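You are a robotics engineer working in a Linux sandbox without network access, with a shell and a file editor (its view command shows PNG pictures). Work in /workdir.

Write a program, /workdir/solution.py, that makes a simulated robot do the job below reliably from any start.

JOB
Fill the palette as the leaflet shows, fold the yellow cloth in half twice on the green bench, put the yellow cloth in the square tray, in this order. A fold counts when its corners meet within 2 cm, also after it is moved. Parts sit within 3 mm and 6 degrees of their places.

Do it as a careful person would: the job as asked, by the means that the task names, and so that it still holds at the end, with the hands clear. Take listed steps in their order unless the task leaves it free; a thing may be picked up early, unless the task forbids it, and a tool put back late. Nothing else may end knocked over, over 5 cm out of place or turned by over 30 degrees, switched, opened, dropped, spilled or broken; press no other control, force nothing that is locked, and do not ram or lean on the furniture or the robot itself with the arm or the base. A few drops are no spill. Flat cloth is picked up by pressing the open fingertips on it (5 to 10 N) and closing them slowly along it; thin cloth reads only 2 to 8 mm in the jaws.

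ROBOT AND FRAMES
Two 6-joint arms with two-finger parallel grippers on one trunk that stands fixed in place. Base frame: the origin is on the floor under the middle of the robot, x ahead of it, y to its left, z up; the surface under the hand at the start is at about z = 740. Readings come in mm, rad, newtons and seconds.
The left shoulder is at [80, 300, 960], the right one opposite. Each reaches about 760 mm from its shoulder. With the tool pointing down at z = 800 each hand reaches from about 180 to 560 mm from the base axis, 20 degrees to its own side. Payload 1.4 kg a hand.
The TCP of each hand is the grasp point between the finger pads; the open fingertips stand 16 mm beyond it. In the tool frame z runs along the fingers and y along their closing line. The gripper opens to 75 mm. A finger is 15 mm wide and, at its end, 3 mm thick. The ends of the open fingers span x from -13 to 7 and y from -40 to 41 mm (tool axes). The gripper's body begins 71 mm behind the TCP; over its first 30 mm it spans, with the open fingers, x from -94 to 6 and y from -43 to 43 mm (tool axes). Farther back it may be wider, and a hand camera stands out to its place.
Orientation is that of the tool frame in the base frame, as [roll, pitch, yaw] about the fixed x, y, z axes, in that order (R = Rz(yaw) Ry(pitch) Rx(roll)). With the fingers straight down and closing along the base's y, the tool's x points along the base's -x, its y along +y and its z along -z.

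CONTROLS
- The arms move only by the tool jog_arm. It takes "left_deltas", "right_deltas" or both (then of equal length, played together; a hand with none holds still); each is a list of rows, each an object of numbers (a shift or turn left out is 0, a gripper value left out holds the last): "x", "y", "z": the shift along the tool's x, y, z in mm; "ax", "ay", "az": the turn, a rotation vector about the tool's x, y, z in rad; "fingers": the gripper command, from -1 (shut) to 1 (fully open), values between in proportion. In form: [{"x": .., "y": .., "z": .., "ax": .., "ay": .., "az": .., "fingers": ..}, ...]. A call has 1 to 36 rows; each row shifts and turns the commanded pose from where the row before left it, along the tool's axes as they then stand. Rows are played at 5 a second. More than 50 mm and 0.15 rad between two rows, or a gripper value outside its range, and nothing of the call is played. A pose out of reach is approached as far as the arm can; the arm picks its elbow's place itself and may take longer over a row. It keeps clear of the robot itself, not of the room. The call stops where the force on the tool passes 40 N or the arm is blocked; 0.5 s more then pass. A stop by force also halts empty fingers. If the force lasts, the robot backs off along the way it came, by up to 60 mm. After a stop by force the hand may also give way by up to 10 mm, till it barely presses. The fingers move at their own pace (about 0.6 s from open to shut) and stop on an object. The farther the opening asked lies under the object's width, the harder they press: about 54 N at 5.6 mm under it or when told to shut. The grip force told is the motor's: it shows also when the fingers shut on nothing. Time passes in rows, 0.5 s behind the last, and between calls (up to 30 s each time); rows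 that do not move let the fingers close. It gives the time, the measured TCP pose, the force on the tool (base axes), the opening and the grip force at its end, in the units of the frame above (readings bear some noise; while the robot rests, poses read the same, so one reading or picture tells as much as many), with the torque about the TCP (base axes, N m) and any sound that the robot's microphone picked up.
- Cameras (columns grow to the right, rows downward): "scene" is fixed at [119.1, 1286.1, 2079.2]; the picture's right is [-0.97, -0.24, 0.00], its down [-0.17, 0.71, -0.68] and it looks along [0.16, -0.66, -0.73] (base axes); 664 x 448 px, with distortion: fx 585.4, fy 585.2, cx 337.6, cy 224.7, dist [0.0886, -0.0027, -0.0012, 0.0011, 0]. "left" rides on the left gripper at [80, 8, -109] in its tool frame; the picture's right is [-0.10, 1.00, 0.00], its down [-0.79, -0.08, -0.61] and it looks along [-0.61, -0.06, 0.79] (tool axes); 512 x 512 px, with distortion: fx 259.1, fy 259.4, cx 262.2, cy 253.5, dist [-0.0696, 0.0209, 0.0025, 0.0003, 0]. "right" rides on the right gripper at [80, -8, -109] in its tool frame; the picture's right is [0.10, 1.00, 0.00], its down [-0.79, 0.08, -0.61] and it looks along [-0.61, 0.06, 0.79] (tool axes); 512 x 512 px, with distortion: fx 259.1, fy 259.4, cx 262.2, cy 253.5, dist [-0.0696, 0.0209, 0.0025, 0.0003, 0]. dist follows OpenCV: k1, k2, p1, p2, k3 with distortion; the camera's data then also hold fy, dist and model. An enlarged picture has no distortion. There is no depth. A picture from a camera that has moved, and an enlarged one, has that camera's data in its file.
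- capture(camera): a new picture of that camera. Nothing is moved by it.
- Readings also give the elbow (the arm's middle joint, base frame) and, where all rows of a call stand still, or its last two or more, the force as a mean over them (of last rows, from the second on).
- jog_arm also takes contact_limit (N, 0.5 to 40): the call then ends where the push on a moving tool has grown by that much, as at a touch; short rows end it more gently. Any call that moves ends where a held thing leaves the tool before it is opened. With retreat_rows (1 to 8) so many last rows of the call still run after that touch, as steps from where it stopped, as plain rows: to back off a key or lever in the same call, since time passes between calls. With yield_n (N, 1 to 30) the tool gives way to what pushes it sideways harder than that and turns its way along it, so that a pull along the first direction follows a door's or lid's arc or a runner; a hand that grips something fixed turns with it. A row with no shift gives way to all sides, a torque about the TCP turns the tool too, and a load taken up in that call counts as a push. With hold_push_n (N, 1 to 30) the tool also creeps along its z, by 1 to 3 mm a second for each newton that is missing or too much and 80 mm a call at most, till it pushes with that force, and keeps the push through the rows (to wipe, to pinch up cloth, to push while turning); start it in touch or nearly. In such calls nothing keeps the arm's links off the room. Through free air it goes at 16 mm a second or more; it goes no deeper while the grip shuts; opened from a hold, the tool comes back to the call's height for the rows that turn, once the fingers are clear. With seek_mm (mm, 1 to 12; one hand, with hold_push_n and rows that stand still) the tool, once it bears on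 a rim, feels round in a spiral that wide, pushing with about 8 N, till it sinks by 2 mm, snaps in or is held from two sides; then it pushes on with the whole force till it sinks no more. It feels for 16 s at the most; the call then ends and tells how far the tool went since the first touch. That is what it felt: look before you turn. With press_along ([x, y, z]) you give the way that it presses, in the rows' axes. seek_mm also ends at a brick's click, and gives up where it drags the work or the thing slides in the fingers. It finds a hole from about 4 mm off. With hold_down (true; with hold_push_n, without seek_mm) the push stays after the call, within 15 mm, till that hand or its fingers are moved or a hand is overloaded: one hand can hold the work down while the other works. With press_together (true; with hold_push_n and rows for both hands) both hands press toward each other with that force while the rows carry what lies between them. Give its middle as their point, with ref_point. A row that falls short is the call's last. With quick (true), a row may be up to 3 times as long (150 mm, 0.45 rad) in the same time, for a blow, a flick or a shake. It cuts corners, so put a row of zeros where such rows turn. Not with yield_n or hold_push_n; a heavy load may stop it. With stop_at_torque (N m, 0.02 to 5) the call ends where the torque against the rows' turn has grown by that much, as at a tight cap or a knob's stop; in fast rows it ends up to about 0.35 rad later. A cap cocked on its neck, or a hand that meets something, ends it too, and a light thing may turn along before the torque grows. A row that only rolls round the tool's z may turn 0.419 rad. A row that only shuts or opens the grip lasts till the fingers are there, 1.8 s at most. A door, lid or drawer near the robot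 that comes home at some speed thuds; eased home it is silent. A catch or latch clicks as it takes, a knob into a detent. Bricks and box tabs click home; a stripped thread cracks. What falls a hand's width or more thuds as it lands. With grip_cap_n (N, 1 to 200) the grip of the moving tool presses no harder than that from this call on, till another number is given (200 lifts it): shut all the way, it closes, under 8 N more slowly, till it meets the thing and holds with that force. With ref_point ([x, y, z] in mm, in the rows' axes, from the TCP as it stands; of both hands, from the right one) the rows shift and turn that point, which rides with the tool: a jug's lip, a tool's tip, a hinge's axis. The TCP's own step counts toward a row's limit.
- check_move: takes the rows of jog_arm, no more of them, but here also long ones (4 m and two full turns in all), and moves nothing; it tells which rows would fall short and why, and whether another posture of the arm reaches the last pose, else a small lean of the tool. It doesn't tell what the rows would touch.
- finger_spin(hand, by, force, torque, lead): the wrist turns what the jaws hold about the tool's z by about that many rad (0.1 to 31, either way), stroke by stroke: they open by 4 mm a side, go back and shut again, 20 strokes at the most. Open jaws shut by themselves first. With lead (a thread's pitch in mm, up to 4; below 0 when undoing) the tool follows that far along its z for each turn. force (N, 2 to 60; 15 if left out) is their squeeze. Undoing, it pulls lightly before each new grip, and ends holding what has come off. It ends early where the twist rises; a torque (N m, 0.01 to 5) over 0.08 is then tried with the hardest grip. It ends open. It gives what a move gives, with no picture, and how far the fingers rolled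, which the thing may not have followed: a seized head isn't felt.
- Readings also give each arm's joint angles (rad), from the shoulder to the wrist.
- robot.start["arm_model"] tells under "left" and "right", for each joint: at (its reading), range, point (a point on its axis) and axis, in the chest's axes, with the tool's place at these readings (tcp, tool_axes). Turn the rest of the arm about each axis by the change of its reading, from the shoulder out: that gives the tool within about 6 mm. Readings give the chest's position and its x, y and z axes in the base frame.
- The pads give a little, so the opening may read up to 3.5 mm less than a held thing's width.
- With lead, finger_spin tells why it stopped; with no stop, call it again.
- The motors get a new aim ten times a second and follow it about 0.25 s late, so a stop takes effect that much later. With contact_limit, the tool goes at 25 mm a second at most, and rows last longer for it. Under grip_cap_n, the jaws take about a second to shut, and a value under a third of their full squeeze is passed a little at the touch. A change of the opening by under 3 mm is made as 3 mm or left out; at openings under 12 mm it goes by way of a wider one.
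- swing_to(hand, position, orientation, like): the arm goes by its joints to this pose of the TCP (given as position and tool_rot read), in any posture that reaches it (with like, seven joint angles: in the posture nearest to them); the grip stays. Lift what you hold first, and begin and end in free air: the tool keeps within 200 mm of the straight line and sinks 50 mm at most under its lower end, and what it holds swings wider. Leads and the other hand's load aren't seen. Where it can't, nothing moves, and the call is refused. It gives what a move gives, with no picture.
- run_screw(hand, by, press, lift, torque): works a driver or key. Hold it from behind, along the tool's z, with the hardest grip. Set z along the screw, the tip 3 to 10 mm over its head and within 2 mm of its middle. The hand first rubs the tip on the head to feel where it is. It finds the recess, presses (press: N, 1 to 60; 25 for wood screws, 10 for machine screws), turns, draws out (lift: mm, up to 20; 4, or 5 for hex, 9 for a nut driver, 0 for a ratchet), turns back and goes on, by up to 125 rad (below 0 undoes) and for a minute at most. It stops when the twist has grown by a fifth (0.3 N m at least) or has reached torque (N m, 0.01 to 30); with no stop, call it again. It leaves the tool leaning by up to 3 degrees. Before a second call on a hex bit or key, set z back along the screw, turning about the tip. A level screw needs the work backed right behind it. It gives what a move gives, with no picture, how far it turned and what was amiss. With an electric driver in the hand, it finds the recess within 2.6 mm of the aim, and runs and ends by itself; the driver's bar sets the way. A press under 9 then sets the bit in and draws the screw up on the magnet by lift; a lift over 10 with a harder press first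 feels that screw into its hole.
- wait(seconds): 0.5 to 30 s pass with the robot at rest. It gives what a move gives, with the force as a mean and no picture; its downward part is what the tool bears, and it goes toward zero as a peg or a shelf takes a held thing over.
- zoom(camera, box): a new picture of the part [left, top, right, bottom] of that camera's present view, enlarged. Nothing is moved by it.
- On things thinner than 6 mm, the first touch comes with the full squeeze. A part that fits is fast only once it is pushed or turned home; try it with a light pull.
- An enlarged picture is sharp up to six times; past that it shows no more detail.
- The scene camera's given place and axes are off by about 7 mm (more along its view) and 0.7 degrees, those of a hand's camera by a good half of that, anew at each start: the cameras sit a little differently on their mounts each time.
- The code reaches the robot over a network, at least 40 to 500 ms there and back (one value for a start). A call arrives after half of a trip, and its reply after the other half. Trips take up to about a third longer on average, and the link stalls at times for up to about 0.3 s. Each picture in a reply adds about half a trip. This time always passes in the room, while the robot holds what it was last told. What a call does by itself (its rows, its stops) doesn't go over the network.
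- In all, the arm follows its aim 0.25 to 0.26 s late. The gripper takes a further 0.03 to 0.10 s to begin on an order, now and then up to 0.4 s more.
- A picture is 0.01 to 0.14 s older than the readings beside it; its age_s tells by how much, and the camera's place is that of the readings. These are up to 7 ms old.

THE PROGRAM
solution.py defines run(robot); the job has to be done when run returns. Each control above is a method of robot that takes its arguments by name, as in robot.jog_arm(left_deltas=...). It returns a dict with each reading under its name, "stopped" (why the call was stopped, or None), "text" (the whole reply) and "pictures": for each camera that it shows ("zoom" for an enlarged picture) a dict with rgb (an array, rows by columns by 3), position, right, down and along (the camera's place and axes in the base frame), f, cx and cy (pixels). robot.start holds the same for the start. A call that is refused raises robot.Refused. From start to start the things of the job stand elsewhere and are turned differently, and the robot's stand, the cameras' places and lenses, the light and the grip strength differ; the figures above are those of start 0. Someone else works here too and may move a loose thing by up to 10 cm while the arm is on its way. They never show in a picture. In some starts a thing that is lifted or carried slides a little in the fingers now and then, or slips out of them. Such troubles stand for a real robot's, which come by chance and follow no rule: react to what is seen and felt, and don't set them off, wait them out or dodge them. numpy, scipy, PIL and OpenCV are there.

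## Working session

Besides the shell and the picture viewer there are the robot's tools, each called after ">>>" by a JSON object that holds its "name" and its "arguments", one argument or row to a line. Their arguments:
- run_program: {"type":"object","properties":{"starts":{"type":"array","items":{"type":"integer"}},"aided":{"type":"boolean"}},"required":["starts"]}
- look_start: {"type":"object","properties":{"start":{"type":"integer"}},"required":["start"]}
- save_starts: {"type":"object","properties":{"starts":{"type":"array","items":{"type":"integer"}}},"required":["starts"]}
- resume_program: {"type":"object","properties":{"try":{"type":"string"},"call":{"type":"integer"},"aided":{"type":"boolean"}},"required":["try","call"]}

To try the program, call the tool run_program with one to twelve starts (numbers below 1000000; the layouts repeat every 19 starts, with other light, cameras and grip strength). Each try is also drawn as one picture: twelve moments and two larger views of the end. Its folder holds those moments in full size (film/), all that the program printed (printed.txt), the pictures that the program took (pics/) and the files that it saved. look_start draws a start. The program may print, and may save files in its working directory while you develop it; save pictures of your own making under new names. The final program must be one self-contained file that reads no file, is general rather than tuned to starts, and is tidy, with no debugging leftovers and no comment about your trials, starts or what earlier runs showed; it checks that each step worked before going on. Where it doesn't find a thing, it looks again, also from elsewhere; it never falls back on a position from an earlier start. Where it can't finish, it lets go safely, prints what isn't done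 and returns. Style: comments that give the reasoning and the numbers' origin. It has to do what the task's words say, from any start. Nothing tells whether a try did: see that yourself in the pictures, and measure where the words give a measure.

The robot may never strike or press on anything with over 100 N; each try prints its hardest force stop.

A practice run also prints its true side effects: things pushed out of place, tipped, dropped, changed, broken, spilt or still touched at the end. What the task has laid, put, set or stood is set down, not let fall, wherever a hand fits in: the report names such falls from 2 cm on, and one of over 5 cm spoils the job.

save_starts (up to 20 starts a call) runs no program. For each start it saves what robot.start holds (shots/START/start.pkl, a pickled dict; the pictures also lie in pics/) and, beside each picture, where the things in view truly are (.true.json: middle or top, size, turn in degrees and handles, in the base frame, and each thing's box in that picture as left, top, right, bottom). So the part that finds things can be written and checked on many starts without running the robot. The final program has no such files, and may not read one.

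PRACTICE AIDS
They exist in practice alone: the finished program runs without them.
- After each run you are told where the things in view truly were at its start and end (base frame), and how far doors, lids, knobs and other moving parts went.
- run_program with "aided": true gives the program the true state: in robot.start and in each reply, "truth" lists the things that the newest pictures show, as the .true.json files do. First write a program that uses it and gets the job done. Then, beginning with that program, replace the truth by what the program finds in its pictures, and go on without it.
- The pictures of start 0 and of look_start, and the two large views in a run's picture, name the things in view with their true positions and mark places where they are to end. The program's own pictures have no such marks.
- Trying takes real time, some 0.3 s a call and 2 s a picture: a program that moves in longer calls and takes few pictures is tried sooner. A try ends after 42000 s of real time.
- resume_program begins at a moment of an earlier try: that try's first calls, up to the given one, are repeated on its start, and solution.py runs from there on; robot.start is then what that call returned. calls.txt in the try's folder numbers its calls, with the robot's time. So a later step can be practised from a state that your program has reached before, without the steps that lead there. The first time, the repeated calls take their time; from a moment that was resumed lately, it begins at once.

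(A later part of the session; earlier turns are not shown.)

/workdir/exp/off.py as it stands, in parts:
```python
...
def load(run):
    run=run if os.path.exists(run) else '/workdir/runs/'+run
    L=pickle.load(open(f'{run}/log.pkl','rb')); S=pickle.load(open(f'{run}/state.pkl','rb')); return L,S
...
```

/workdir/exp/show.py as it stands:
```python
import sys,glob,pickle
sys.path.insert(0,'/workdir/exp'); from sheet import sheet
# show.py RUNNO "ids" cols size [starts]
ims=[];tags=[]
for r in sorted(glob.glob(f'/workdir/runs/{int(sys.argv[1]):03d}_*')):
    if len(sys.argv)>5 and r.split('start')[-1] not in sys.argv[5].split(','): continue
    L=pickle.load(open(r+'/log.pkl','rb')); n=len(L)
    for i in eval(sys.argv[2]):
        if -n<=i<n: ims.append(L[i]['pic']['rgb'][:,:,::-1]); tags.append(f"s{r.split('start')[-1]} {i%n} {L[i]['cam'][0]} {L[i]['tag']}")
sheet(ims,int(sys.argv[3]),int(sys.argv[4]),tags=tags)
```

```bash
cd /workdir; cat runs/042_start25/notes.txt; python3 exp/show.py 042 "range(0,24)" 6 280 25; cat exp/cl.py
```

```text
room [439.  30. 740.] tray [ 364. -315.  745.] 0.0 goal [ 371. -315.  745.] true [368.0, -311.0, 755.0] end -399
  rim left corner [ 465.  -139.4  740. ] [25.2  4.6  0. ] rim [ 443.  -140.2  740. ] log 0
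  PLOUGH 34 slid [  2.3 -11.2   8.1] w 0.0 lean 0.6 -0.13 [[0, 0, 0], [0, 0, 0], [0, 0, 0], [0, 0, 0]] held [[180, 276, -88], [117, -18, -70], [124, -21, -72], [178, 278, -85]]
  rim left corner [ 455.8 -144.   740. ] [-9.2 -4.6  0. ] rim [ 433.8 -143.5  740. ] log 1
  PLOUGH 38 slid [  3.7 -10.6   8.5] w 0.0 lean 0.55 -0.13 [[0, 0, 0], [0, 0, 0], [0, 0, 0], [0, 0, 0]] held [[178, 278, -76], [115, -16, -60], [122, -19, -62], [175, 280, -73]]
  rim left corner [ 455.6 -137.2  740. ] [-0.2  6.8  0. ] rim [ 433.6 -138.4  740. ] log 2
  PLOUGH 42 slid [13.  -1.1  9.6] w 3.0 lean 0.6 0.02 [[8, -15, 1], [9, -20, -2], [18, -20, -2], [12, -15, 1]] held [[133, 275, -55], [109, -30, -67], [109, -33, -63], [127, 277, -49]]
  pinched L1 [297, 149, 749] 2-1 [-8, -2, 0] | L4 [314, -162, 741] 3-4 [-3, 3, 3] d [8, 5] top 760.0 log 3
  lift L1 [297, 149, 749] 2-1 [-8, -3, 0] | L4 [318, -160, 755] 3-4 [-4, 4, -2] d [9, 6] top 799.0 log 3
   corner seen [ 313.8 -150.2  741.5] true [ 318. -160.  755.] [ 314. -156.  753.] left tips [431.  -95.9 786.5]
  under L1 [297, 149, 749] 2-1 [-8, -3, 0] | L4 [317, -159, 754] 3-4 [-3, 3, -3] d [9, 5] top 799.0 log 5
   tips [-0.2 -0.4  1.1] [ 0.  -0.8  1.1]
  slid L1 [297, 149, 749] 2-1 [-8, -3, 0] | L4 [313, -155, 759] 3-4 [-3, 1, -4] d [9, 5] top 799.0 log 6
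   tips [ 0.   0.  -1.1] [ 0.7 -1.4 -0.6]
  gripped w 2.2 L1 [297, 149, 749] 2-1 [-8, -3, 0] | L4 [317, -155, 767] 3-4 [-9, 1, 2] d [9, 9] top 795.0 log 7
   held [[29.0, -5.0, -24.0], [20.0, -8.0, -21.0]]
   bite [30.8 22.3  7.9] along 33 apart 96
  up L1 [298, 149, 749] 2-1 [-8, -2, 0] | L4 [302, -134, 824] 3-4 [-8, -2, 0] d [8, 8] top 829.0 log 8
   held [[30.0, -5.0, -24.0], [23.0, -3.0, -21.0]]
  mid L1 [298, 149, 749] 2-1 [-8, -2, 0] | L4 [301, -21, 880] 3-4 [-8, 0, 1] d [8, 8] top 887.0 log 10
  close L1 [298, 149, 749] 2 [-8, -3, 0] 3 [-11, -79, 99] 4 [-3, -77, 100] max 127 top 854.0 log 12
   held [[33.0, -10.0, -19.0], [25.0, -8.0, -17.0]] seen [295.6 152.7 741.5]
  low L1 [299, 149, 750] 2 [-7, -2, 0] 3 [-10, -37, 46] 4 [-2, -36, 47] max 60 top 802.0 log 14
  over L1 [299, 151, 749] 2 [-5, -2, 0] 3 [-13, -28, 34] 4 [-1, -36, 31] max 48 top 786.0 log 16
   tips [array([422.2, 127.6, 758.6]), array([325.1, 134.4, 759. ])] held [[31.0, -8.0, -19.0], [21.0, -16.0, -14.0]]
  left off L1 [299, 151, 749] 2 [-5, -2, 0] 3 [-13, -28, 34] 4 [-1, -36, 31] max 48 top 786.0 log 18
  open L1 [298, 150, 749] 2 [-6, -1, 0] 3 [-13, -5, 37] 4 [-4, -28, 28] max 40 top 788.0 log 18
  free L1 [297, 150, 748] 2 [-5, -1, 0] 3 [-12, 0, 37] 4 [-5, -23, 29] max 39 top 789.0 log 19
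FOLD2 L1 [295, 153, 742] 2 [-3, -3, 0] 3 [-10, 23, 2] 4 [-7, 8, 9] max 27 top 767.0 log 21
def report(tag):
    C=own(); t=TRUTH['yellow cloth']; D=sorted(norm(C[i]-C[j]) for i in range(4) for j in range(i))
    note(tag,C.astype(int).tolist(),'d',np.round(D).astype(int),t['lies_open'],t['top_z'])
    return D
def DEV_PANS(points):
    return np.any([norm(points[...,:2]-t['centre'][:2])<18 for k,t in TRUTH.items() if 'paint' in k],axis=0)
def see(F,mid):
    F.cloth=c=see_cloth(F.rig,mid); f=c.frame(); report('SEEN')
    note('  area %.2f'%(c.area/SIDE**2),c.whole,norm(f-np.roll(f,1,0)),'call',F.rig.robot.calls,'log',len(LOG),'t',F.rig.robot.time)
    for k in c.corners: note('    ',k.point[:2],'h %.0f doubt %.1f true %.0f'%(k.height,k.doubt,norm(own()[:,:2]-k.point[:2]).min()))
    return c
import json
RNG=np.random.default_rng(START+1000*int(os.path.basename(os.getcwd())[:3]) if START>=0 else 0)
def DEV_PINCH(layers,corner):
    o,w=[[(-6,42),(8,32),(8,44)],[(-10,46),(8,40)],None,[(-12,62),(8,50)]][layers-1][RNG.integers(3 if layers==1 else 2)]
    return o,w,float(RNG.choice([5,9]))
def DEV_TRIAL(arm,corner,point,inward,**k):
    C=own(); s=np.sign(arm.pose[:3,1]@inward) or 1; H=apply(inverse(arm.pose),C)*[1,s,1]; H=H[np.argsort(norm(H))][:k['layers']]
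    k=dict(k,tag=TAG[0],arm=arm.name[0],x=point[0],y=point[1],doubt=corner.doubt,w1=arm.width,log=len(LOG)-1)
    k={a:(round(float(b),1) if not isinstance(b,str) else b) for a,b in k.items()}; k['held']=H.round().astype(int).tolist()
    print(json.dumps(k),file=open('trials.txt','a')); note('  pinch',k['arm'],k['outer'],k['open'],k['force'],'w',k['w0'],k['w1'],k['held'])
class TrueCorner:
    def __init__(s,p,mid): s.point=at_height(p,BENCH); s.inward=unit(at_height(mid-p,0)); s.height=0; s.doubt=0
def true_flat():
    C=own(); S=norm(C-np.roll(C,1,0)); m=C.mean(0)
    if S.min()<275 or TRUTH['yellow cloth']['lies_open']<0.92 or C[:,2].max()>756: return None
    C=sorted(C,key=lambda c:heading(c-m))
    return [TrueCorner(c,m) for c in C] if abs(heading(C[1]-C[0]))<0.3 else None
```

View /workdir/v/a.png

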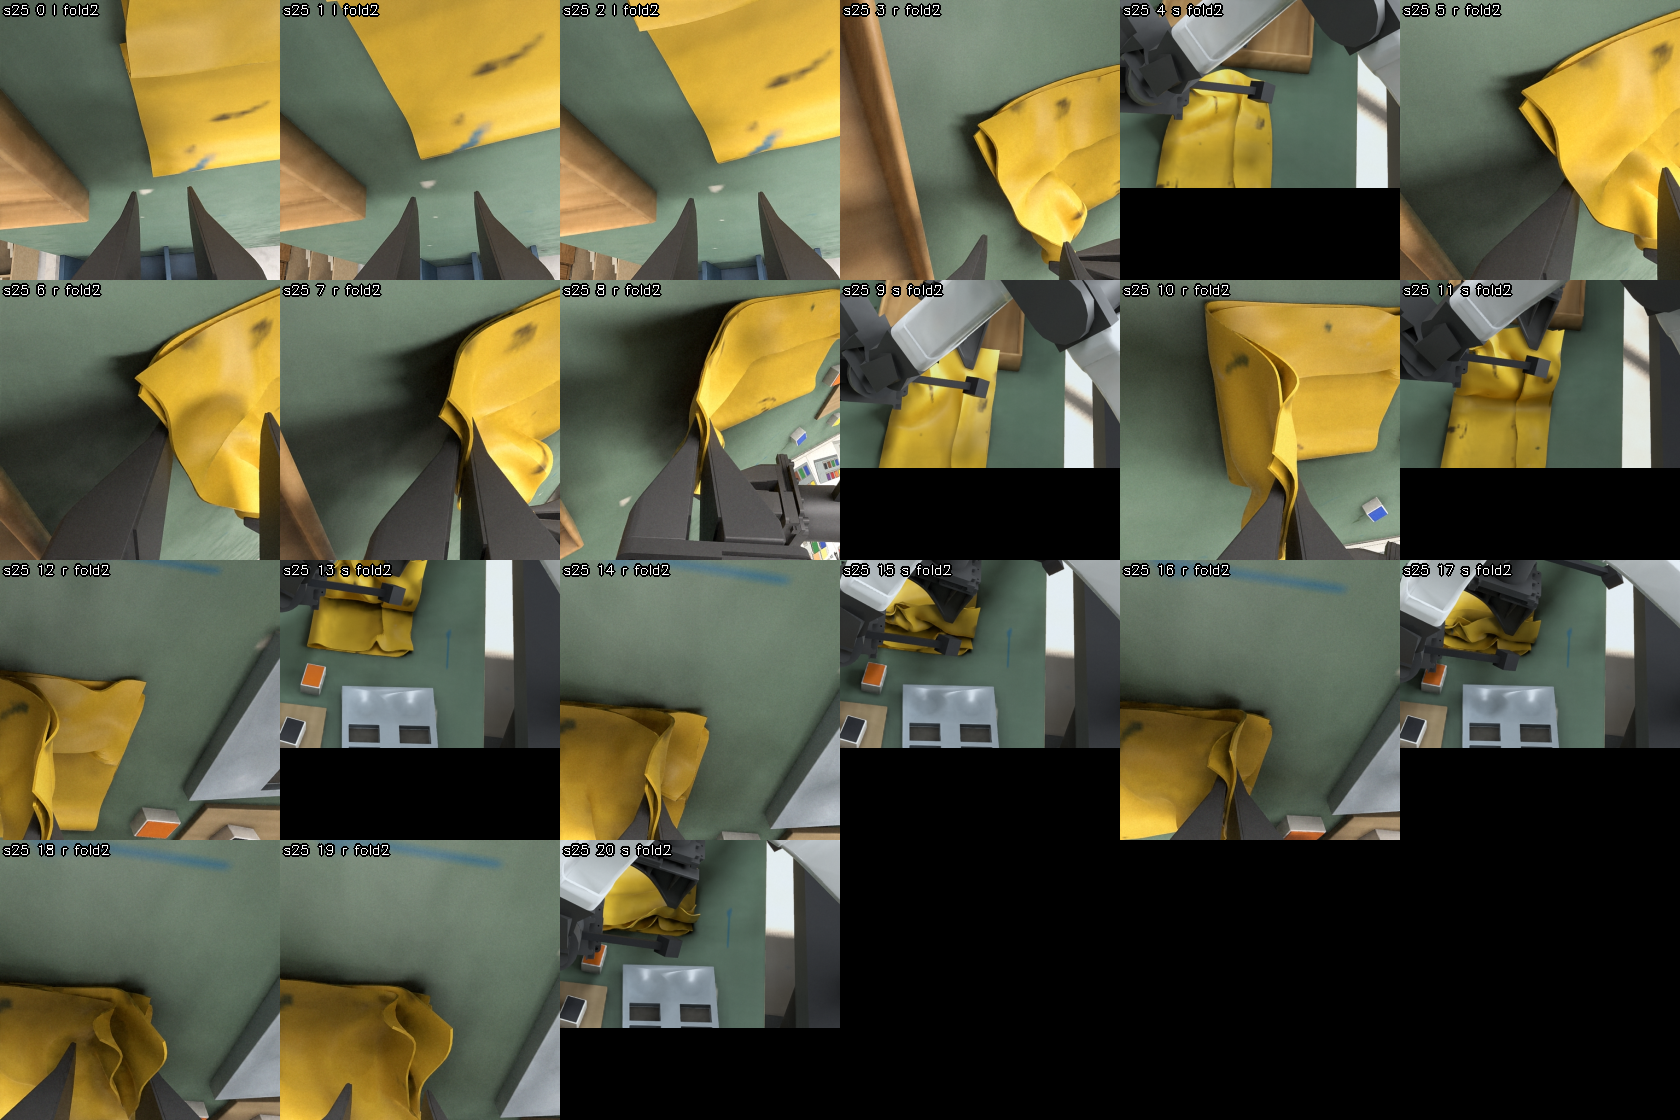

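```bash
cd /workdir
for r in 033 034 036; do for d in runs/${r}_start*; do grep -A1 "  rim " $d/notes.txt | grep -v '^--' | paste - - | sed -E "s/.*rim (left|right).*rim (\[[^]]*\]).*slid (\[[^]]*\]).*lean ([0-9.]+).*/${d#runs\/} \1 \2 \3 \4/" | cut -c1-90; done; done | sort -k2,2 -s | awk '!s[$1 $2]++' | head -70; cat src/30_calib.py | sed -n 1,140p
```

```text
033_start0 left [ 286.9 -136.8  740. ] [3.8 7.7 5.8] 0.1
033_start10 left [ 315.3 -146.6  740. ] [5.5 7.5 5.2] 0.2
033_start14 left [ 313.4 -109.1  740. ] [1.7 2.3 5.8] 0.0
033_start19 left [ 308.7 -144.2  740. ] [2.8 0.5 6.5] 0.2
033_start2 left [ 324.  -136.2  740. ] [5.1 6.5 7. ] 0.2
033_start21 left [ 313.1 -144.   740. ] [5.4 6.9 7.3] 0.2
033_start28 left [ 311.3 -145.5  740. ] [ 8.2 -3.1 12.6] 0.2
033_start4 left [ 331.3 -197.   740. ] [14.4 -7.1  8.8] 0.45
033_start6 left [ 309.3 -140.1  740. ] [4.  7.4 6.5] 0.15
033_start9 left [ 299.4 -141.9  740. ] [2.9 3.9 7.2] 0.15
034_start0 left [ 317.  -135.1  740. ] [5.3 2.4 6.3] 0.2
034_start13 left [ 308.9 -108.8  740. ] [2.1 6.8 2.4] 0.0
034_start19 left [ 319.  -144.3  740. ] [4.  1.8 7. ] 0.25
034_start2 left [ 323.9 -140.8  740. ] [ 7.8 -1.1  8.2] 0.3
034_start21 left [ 316.8 -143.7  740. ] [10.8  5.8  8.3] 0.25
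034_start28 left [ 320.5 -144.7  740. ] [4.6 0.  8.6] 0.3
034_start4 left [ 294.7 -200.8  740. ] [18.2 -2.3  8.8] 0.35
034_start6 left [ 300.4 -136.1  740. ] [2.4 1.5 6.6] 0.1
034_start7 left [ 329.  -129.4  740. ] [4.2 3.1 6.1] 0.1
034_start9 left [ 324.5 -132.   740. ] [ 6.7 -0.9  7.6] 0.2
  rim left corner [ 272.1 -123.6  740. ] [0.5 6.5 0. ] rim [ 304.  -126.3  740. ] log 38	 
033_start0 right [ 388.4 -133.7  740. ] [-3.1 17.9  0.6] 0.3
033_start10 right [ 387.2 -160.6  740. ] [-2.  16.  -2.4] 0.3
033_start14 right [ 398.9 -123.8  740. ] [-0.3  6.1 -1.2] 0.3
033_start19 right [ 396.1 -149.1  740. ] [-1.6 17.8 -0. ] 0.3
033_start2 right [ 417.3 -143.7  740. ] [-0.6 13.4 -0.5] 0.3
033_start21 right [ 385.8 -149.   740. ] [ 0.5 16.  -0.6] 0.3
033_start6 right [ 390.9 -149.8  740. ] [-2.  17.8 -2.6] 0.3
033_start9 right [ 391.5 -157.4  740. ] [-2.3  8.2  2.7] 0.3
034_start0 right [ 396.2 -132.7  740. ] [-3.8 16.9  1.8] 0.3
034_start13 right [ 384.1 -104.2  740. ] [-4.6 16.3 -0.2] 0.3
034_start19 right [ 401.7 -144.   740. ] [-2.3 15.6  0.2] 0.3
034_start2 right [ 394.5 -141.7  740. ] [-2.3 13.6  2.3] 0.3
034_start21 right [ 398.6 -134.   740. ] [-2.7 13.3 -0.6] 0.3
034_start28 right [ 395.9 -145.8  740. ] [-0.3 12.2  0.9] 0.3
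034_start4 right [ 391.1 -212.8  740. ] [-0.5 14.  -3.4] 0.3
034_start6 right [ 394.6 -136.7  740. ] [-1.9 18.  -2.3] 0.3
034_start7 right [ 392.8 -133.7  740. ] [-3.5 14.9  3.7] 0.3
034_start9 right [ 404.1 -135.1  740. ] [-0.7 13.2  2.5] 0.3
036_start0 right [ 381.9 -138.6  740. ] [-5.1 15.8  1.1] 0.3
  rim right corner [332.   4. 740.] [0. 0. 0.] rim [332.   25.6 740. ] log 66	
036_start44 right [ 376.  -153.4  740. ] [-7.5 16.8  0.6] 0.3
036_start47 right [ 393.7 -140.1  740. ] [-3.1 17.   2. ] 0.3


# ------------------------------------------------------------------ the palette, and the calibration on it

# The palette's frame lies in the middle of its top, with x toward the mixing dishes. Its
# measures were taken from enlarged pictures; a well has 0.8 mm of play on each side of a pan.
PALETTE_HALF, PALETTE_TOP = (100.0, 60.0), BENCH + 16
WELL_HALF, WELL_DEPTH = (13.8, 19.8), 8.0
WELLS = np.array([[x, y, 0.0] for y in (32, -32) for x in (-77, -43, -9, 25)])
PAN = np.array([26.0, 38.0, 18.0])
CORNERS = np.array([[-1, -1], [1, -1], [1, 1], [-1, 1]], float)
PALETTE_CORNERS = np.column_stack([CORNERS * PALETTE_HALF, np.zeros(4)])


def box_points(size):
    """Corners of a box whose frame lies in the middle of its top."""
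    return np.array([[*(corner * size[:2] / 2), z] for corner in CORNERS for z in (0, -size[2])])


def match_shape(image, grid, shape, reach, yaws):
    """Where a turned template fits a map best: its score and pose. shape(x, y) gives its weights."""
    span = np.arange(-np.ceil(reach / grid.cell), np.ceil(reach / grid.cell) + 1) * grid.cell
    X, Y = np.meshgrid(span, span)
    best = (-np.inf, None)
    for yaw in yaws:
        weights = shape(X * np.cos(yaw) + Y * np.sin(yaw), Y * np.cos(yaw) - X * np.sin(yaw)).astype(np.float32)
        score = cv2.filter2D(image.astype(np.float32), -1, weights, borderType=cv2.BORDER_CONSTANT)
        row, column = np.unravel_index(score.argmax(), score.shape)
        if score[row, column] > best[0]:
            best = (score[row, column], pose(at_height(grid.place([column, row]), 0), rot_z(yaw)))
    return best


def within(x, y, half, middle=(0, 0)):
    return (abs(x - middle[0]) < half[0]) & (abs(y - middle[1]) < half[1])


def fit_palette(view, guess, filled=(), hidden=None, rough=False):
    """The palette's pose in the camera's frame from its edges, or None; `filled` wells hold a pan.

    A `rough` fit also finds the camera's tilt and height; otherwise these are trusted.
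    """
    T = inverse(view.pose) @ guess
    scale = view.focal[0] / norm(T[:3, 3])  # pixels a mm
    # Blue tells the china best from both the green bench and the dark wells.
    image, usable = blur(view.colour[..., 2], 0.7), view.clear_of_hand()
    if hidden is not None:
        usable &= ~hidden
    for index in filled:
        usable &= ~view.silhouette(apply(T, box_points(PAN * [1, 1, 0.55]) + WELLS[index] + UP * 10), 2 * scale)
    outline, outward = rectangle_edges((0, 0), PALETTE_HALF, 0, 5)
    parts = [(outline, -outward)] + [rectangle_edges(well, WELL_HALF, 0, 3) for i, well in enumerate(WELLS) if i not in filled]
    points, normals = (np.vstack(part) for part in zip(*parts))
    last = max(2.5, 1.2 * scale)
    prior = [8, 8, 8, 3 * DEG, 3 * DEG, 8 * DEG] if rough else [4, 4, 1.5, 0.2 * DEG, 0.2 * DEG, 3 * DEG]
    T, found = fit_edges(view, image, T, points, normals, np.geomspace((10 if rough else 5) * scale + 1, last, 5), 12, usable, prior)
    pixels = view.pixels(apply(T, points))
    open_points = view.inside(pixels) & (sample(usable, pixels) > 0.99)
    return T if found.sum() >= max(25, 0.75 * open_points.sum()) else None


def search_palette(view, filled=(), near=None):
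    """The palette's pose in the camera's frame, or None; searched anywhere or `near` a pose."""
    def shape(x, y):
        body = within(x, y, PALETTE_HALF)
        wells = [within(x, y, WELL_HALF, well) for well in WELLS]
        china = body & ~np.any(wells, axis=0)
        dark = np.any([within(x, y, np.add(PALETTE_HALF, 10)) & ~body] + [w for i, w in enumerate(wells) if i not in filled], axis=0)
        return china / china.sum() - dark / dark.sum()

    if near is None:
        grid, yaws = Grid((100, -300), (800, 800), 3.0), np.arange(0, 360, 4) * DEG
    else:
        grid, yaws = Grid(near[:2, 3] - 250, near[:2, 3] + 250, 3.0), heading(near[:3, 0]) + np.arange(-42, 43, 3) * DEG
    # In blue the china is about twice as bright as the bench and the wells, whatever the light.
    blue, clear = blur(view.colour[..., 2], 0.8), view.clear_of_hand()
    contrast = np.log(np.clip(blue / np.median(blue[clear]), 0.7, 2.5)) * clear
    score, guess = match_shape(view.from_above(contrast, grid, PALETTE_TOP), grid, shape, 132, yaws)
    return fit_palette(view, shifted(guess, UP * PALETTE_TOP), filled, rough=True) if score > 0.15 else None


def fingertips(views):
    """Rays (camera frame, at depth 1) to the open fingertips, with the side they are on.

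    In the median of pictures from many poses the dark fingers stand before an even ground.
    """
    view, rays, fine = views[0], [], 4
    bright = np.median([each.colour.max(2) for each in views], axis=0).astype(np.float32)
    for side in (-1, 1):
        tip = apply(inverse(view.arm.given_mount), TIP + [0, side * (JAW / 2 + 1), 0])
        half = 22  # pixels; the camera may sit up to 10 mm off
        left, top = view.pixels(tip).round().astype(int) - half
        window = cv2.resize(bright[top:top + 3 * half, left:left + 2 * half], None, fx=fine, fy=fine, interpolation=cv2.INTER_CUBIC)
        dark, light = np.percentile(window[-half * fine:], 15), np.percentile(window[:half * fine], 30)
        labels, _ = ndimage.label(window < (dark + light) / 2)
        rows, columns = np.nonzero(labels == np.bincount(labels[-1], minlength=2)[1:].argmax() + 1)
        if light > 1.3 * dark and rows.size and rows.min() > 0:
            end = np.array([columns[rows <= rows.min() + fine].mean() + 0.5, rows.min()]) / fine - 0.5
            rays.append((side, view.local_rays(end + [left, top])))
    return rays


TIP = np.array([5.5, 0, 16.0])  # the corner of a fingertip that ends its outline in the hand's camera


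def hand_is_clear(arm, T, floor, margin=0.08, opening=JAW):
    """Whether the arm reaches T with all of the hand above `floor` and clear of the robot's chest plate."""
    hand = hand_points(opening)
    x, _, z = apply(T, hand).T
    # The plate reaches to x = 130. Below z = 850 the robot keeps its hands, as it reads them, beyond x = 159.
    if z.min() < floor or np.any((z < 1100) & (x < 140)) or arm.slack(T) < margin:
        return False
    return not np.any((z < 862) & (apply(arm.read_of(T), hand)[:, 0] < 162))


def camera_on(arm, R, target, distance, ray=(0.0, -0.42)):
    """The TCP pose, turned as R, whose camera has `target` at that distance along a ray (x, y at depth 1)."""
    return pose(target - R @ apply(arm.mount, unit([*ray, 1]) * distance), R)


def calibration_poses(arm, palette, count):
    """Poses that see all the palette and, together, tell most about the arm's errors."""
    rng = np.random.default_rng(0)
    errors, candidates = arm.errors, []
    toward_palette = heading(palette[:3, 3] - arm.base)
    for _ in range(4000):
        R = hand_down(toward_palette + rng.uniform(-1.7, 1.7), rng.uniform(0, 0.9), rng.uniform(-np.pi, np.pi))
        T = camera_on(arm, R, palette[:3, 3], rng.uniform(220, 400), (rng.uniform(-0.5, 0.5), rng.uniform(-0.6, -0.35)))
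        seen = apply(inverse(T @ arm.mount) @ palette, PALETTE_CORNERS)
        rays = seen[:, :2] / seen[:, 2:]
        steep = unit(apply(T, arm.mount[:3, 3]) - palette[:3, 3])[2] > 0.6
        if (steep and np.abs(rays).max() < 0.92 and rays[:, 1].max() < -0.16 and hand_is_clear(arm, T, BENCH + 100, 0.15)
                and apply(T, hand_points(JAW))[:, 0].max() < palette[0, 3] + 300):
            read = arm.forward(arm.motors_for(T))
            seen_as = inverse(arm.true_of(read) @ arm.mount) @ palette
            slopes = []
            for change in np.diag(ERROR_SPREAD) * 0.01:
                arm.set_errors(errors + change)
                slopes.append(sighting_miss(arm, read, palette, seen_as) / 0.01)
            arm.set_errors(errors)
```

```bash
cd /workdir; sed -n 140,246p src/30_calib.py; python3 - <<'E'
import pickle,glob,numpy as np
np.set_printoptions(precision=2,suppress=True,linewidth=200)
for n in ('left','right'):
    E=np.array([pickle.load(open(f,'rb'))[n]['errors'] for f in glob.glob('cal/[0-9]*.pkl')]); E[:,:9]*=57.3; E[:,12:15]*=57.3
    print(n,E.mean(0)); print(' sd',E.std(0))
E
grep -h "  pinch" runs/036_start*/notes.txt | cut -c1-75 | head -5; for a in left right; do grep -h -B1 "  pinch $a" runs/03[346]_start*/notes.txt | grep -v '^--' | paste - - | python3 -c "
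import sys,re,numpy as np
R=[]
for l in sys.stdin:
    m=re.search(r'sight \w+ (True|False) \[(.*?)\].*slid \[(.*?)\]',l)
    if m and m[1]=='True': R.append(list(map(float,m[2].split()))[:2]+[float(m[3].split()[2])])
R=np.array(R); s=1 if '$a'=='left' else -1; r=np.hypot(R[:,0]-60,R[:,1]-300*s)
for lo in range(200,650,50):
    k=(r>=lo)&(r<lo+50)
    if k.any(): print('$a',lo,k.sum(),R[k,2].mean().round(1),R[k,2].std().round(1))
"; done
```

```text
            arm.set_errors(errors)
            slopes += [sighting_miss(arm, read, moved_palette(palette, change), seen_as) / 0.01
                       for change in np.diag(PALETTE_SPREAD) * 0.01]
            candidates.append((T, np.array(slopes) @ np.array(slopes).T))
            if len(candidates) == 120:
                break
    known, chosen = np.eye(len(ERROR_SPREAD) + len(PALETTE_SPREAD)), []
    for _ in range(min(count, len(candidates))):
        T, gain = candidates.pop(int(np.argmax([np.linalg.slogdet(known + gain)[1] for _, gain in candidates])))
        known += gain
        chosen.append(T)
    # Steep views come first: they are the ones that can be read while the camera's tilt is still unknown.
    return sorted(chosen, key=lambda T: unit(palette[:3, 3] - apply(T, arm.mount[:3, 3]))[2])


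PALETTE_SPREAD = np.array([30.0, 30.0, 1.0, 10 * DEG])


def moved_palette(palette, change):
    return pose(palette[:3, 3] + change[:3], rot_z(change[3]) @ palette[:3, :3])


def sighting_miss(arm, read, palette, seen_as):
    """How badly the model explains a sighting, in units of the joints' play (0.7 mm, 0.25 degrees)."""
    expected = inverse(arm.true_of(read) @ arm.mount) @ palette
    return np.r_[(expected[:3, 3] - seen_as[:3, 3]) / 0.7, rot_vector(expected[:3, :3].T @ seen_as[:3, :3]) / (0.25 * DEG)]


def lying_flat(T, z):
    return pose(at_height(T[:3, 3], z), rot_z(heading(T[:3, 0])))


def adjust(arms, sightings, tips):
    """Fits the arms' errors and the palette's pose to all sightings (view, palette in its frame)."""
    first = lying_flat(sightings[0][0].pose @ sightings[0][1], PALETTE_TOP)
    size = len(ERROR_SPREAD)

    def misses(x):
        palette = moved_palette(first, x[-4:] * PALETTE_SPREAD)
        parts = []
        for index, arm in enumerate(arms):
            arm.set_errors(USUAL_ERRORS + x[index * size:(index + 1) * size] * ERROR_SPREAD)
            for side, ray in tips.get(arm, []):
                tip = apply(inverse(arm.mount), TIP + [0, side * (JAW / 2 + 1), 0])
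                parts.append((tip - ray * tip[2])[:2] / 0.25)
        parts += [sighting_miss(view.arm, view.read, palette, seen_as) for view, seen_as in sightings]
        # Large misses count less, so that one wrong sighting can't bend the fit.
        data = np.concatenate(parts)
        return np.r_[data / (1 + (data / 3) ** 2) ** 0.25, x]

    x = least_squares(misses, np.zeros(size * len(arms) + 4), method="lm", xtol=1e-4, ftol=1e-5).x
    misses(x)
    return moved_palette(first, x[-4:] * PALETTE_SPREAD)


def parked(arm):
    """A pose out to the arm's own side, where it is in no picture's and no move's way."""
    return pose([230, arm.side * 520, 1000], hand_down(arm.side * 0.6))


def first_sighting(rig):
    """Looks down on the bench from one place after another, till the palette shows."""
    for place in ([310, 330, 1000], [380, 200, 990], [380, 460, 990], [240, 330, 1020], [330, 60, 960]):
        rig.move(rig.left, pose(place, hand_down(0)))
        view = rig.look(rig.left)
        seen_as = search_palette(view)
        if seen_as is not None:
            return view, seen_as
    raise GiveUp("the palette is nowhere to be seen")


def balance_white(arm, sightings):
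    """Takes a camera's colour cast out, with the china between the rows of wells as the known white."""
    spine = np.array([[x, 0, 0] for x in range(-90, 40, 5)], float)
    colours = np.vstack([np.column_stack([sample(view.rgb[..., c], view.pixels(apply(seen_as, spine))) for c in range(3)])
                         for view, seen_as in sightings if view.arm is arm])
    colours = colours[colours.max(1) <= max(245, np.percentile(colours.max(1), 20))]
    arm.white_balance = np.median(colours[:, 1:2] / colours, axis=0).astype(np.float32)


def calibrate(rig):
    """Learns the true poses of both hands and their cameras from pictures of the palette; gives its pose."""
    for _ in range(3):
        rig.move(rig.right, parked(rig.right))
        sightings, views, tips = [first_sighting(rig)], [], {}
        palette = adjust(rig.arms, sightings, tips)
        for arm in rig.arms:
            for T in calibration_poses(arm, palette, 7):
                rig.play({arm: [T]})
                views.append(rig.look(arm))
                seen_as = search_palette(views[-1], near=palette)
                if seen_as is not None:
                    sightings.append((views[-1], seen_as))
                    palette = adjust(rig.arms, sightings, tips)
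            tips[arm] = fingertips([view for view in views if view.arm is arm])
            rig.move(arm, parked(arm))
        # The early pictures were read with the errors unknown; now they are read again.
        sightings = [(view, fit_palette(view, palette, rough=True)) for view in views]
        sightings = [(view, seen_as) for view, seen_as in sightings if seen_as is not None]
        if min(sum(view.arm is arm for view, _ in sightings) for arm in rig.arms) >= 5:
            palette = adjust(rig.arms, sightings, tips)
            # Misses of twice the joints' play mean that the palette was moved meanwhile.
            if np.std([sighting_miss(view.arm, view.read, palette, seen_as) for view, seen_as in sightings]) < 2:
                for arm in rig.arms:
                    balance_white(arm, sightings)
                return palette
    raise GiveUp("the pictures of the palette don't agree")
left [ 0.08 -0.36  0.18  0.37  0.34 -0.02  0.44  0.02  0.92 -1.79 -0.38  0.02 -0.1  -0.04 -0.05  0.79  1.6   2.27]
 sd [0.34 0.2  0.29 2.19 1.15 2.11 0.1  0.06 0.12 3.98 2.46 3.57 0.23 0.27 0.23 0.97 0.69 0.62]
right [ 0.17  0.07  0.26  0.19  1.18 -0.78  0.34  0.18  0.84 -2.55  0.32  1.64 -0.09  0.04 -0.15 -0.79 -1.59 -1.18]
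 sd [0.44 0.31 0.36 1.9  1.91 1.26 0.11 0.09 0.13 3.67 2.46 4.16 0.27 0.16 0.33 0.98 0.7  1.36]
  pinch right slid [-0.4  2.5 -1.1] w 1.8 1.8 lean 0.35 yaw 92 held [14.7 -
  pinch left slid [ 8.3 -4.5  4.1] w 3.5 3.5 lean 0.28 yaw -39 held [16.6  
  pinch left slid [ 9.6 -0.2  2.7] w 2.4 2.4 lean 0.0 yaw -88 held [18.1  0
  pinch right slid [ 7.6  0.1 -0.2] w 2.4 2.4 lean 0.07 yaw 92 held [25.1  
  pinch right slid [-1.9  1.9 -0.7] w 1.7 1.7 lean 0.42 yaw 94 held [12.3 -
left 200 14 3.0 1.0
left 250 17 3.3 1.0
left 300 4 5.8 2.0
left 350 3 6.9 3.2
left 400 18 3.2 1.3
left 450 9 1.9 1.4
left 500 11 4.0 1.2
left 550 1 5.2 0.0
right 200 1 -1.7 0.0
right 250 12 0.3 1.1
right 300 21 0.8 1.7
right 350 2 0.7 0.4
right 400 1 -3.8 0.0
right 450 2 -1.8 1.3
right 500 1 -0.7 0.0
right 550 1 -5.8 0.0
```

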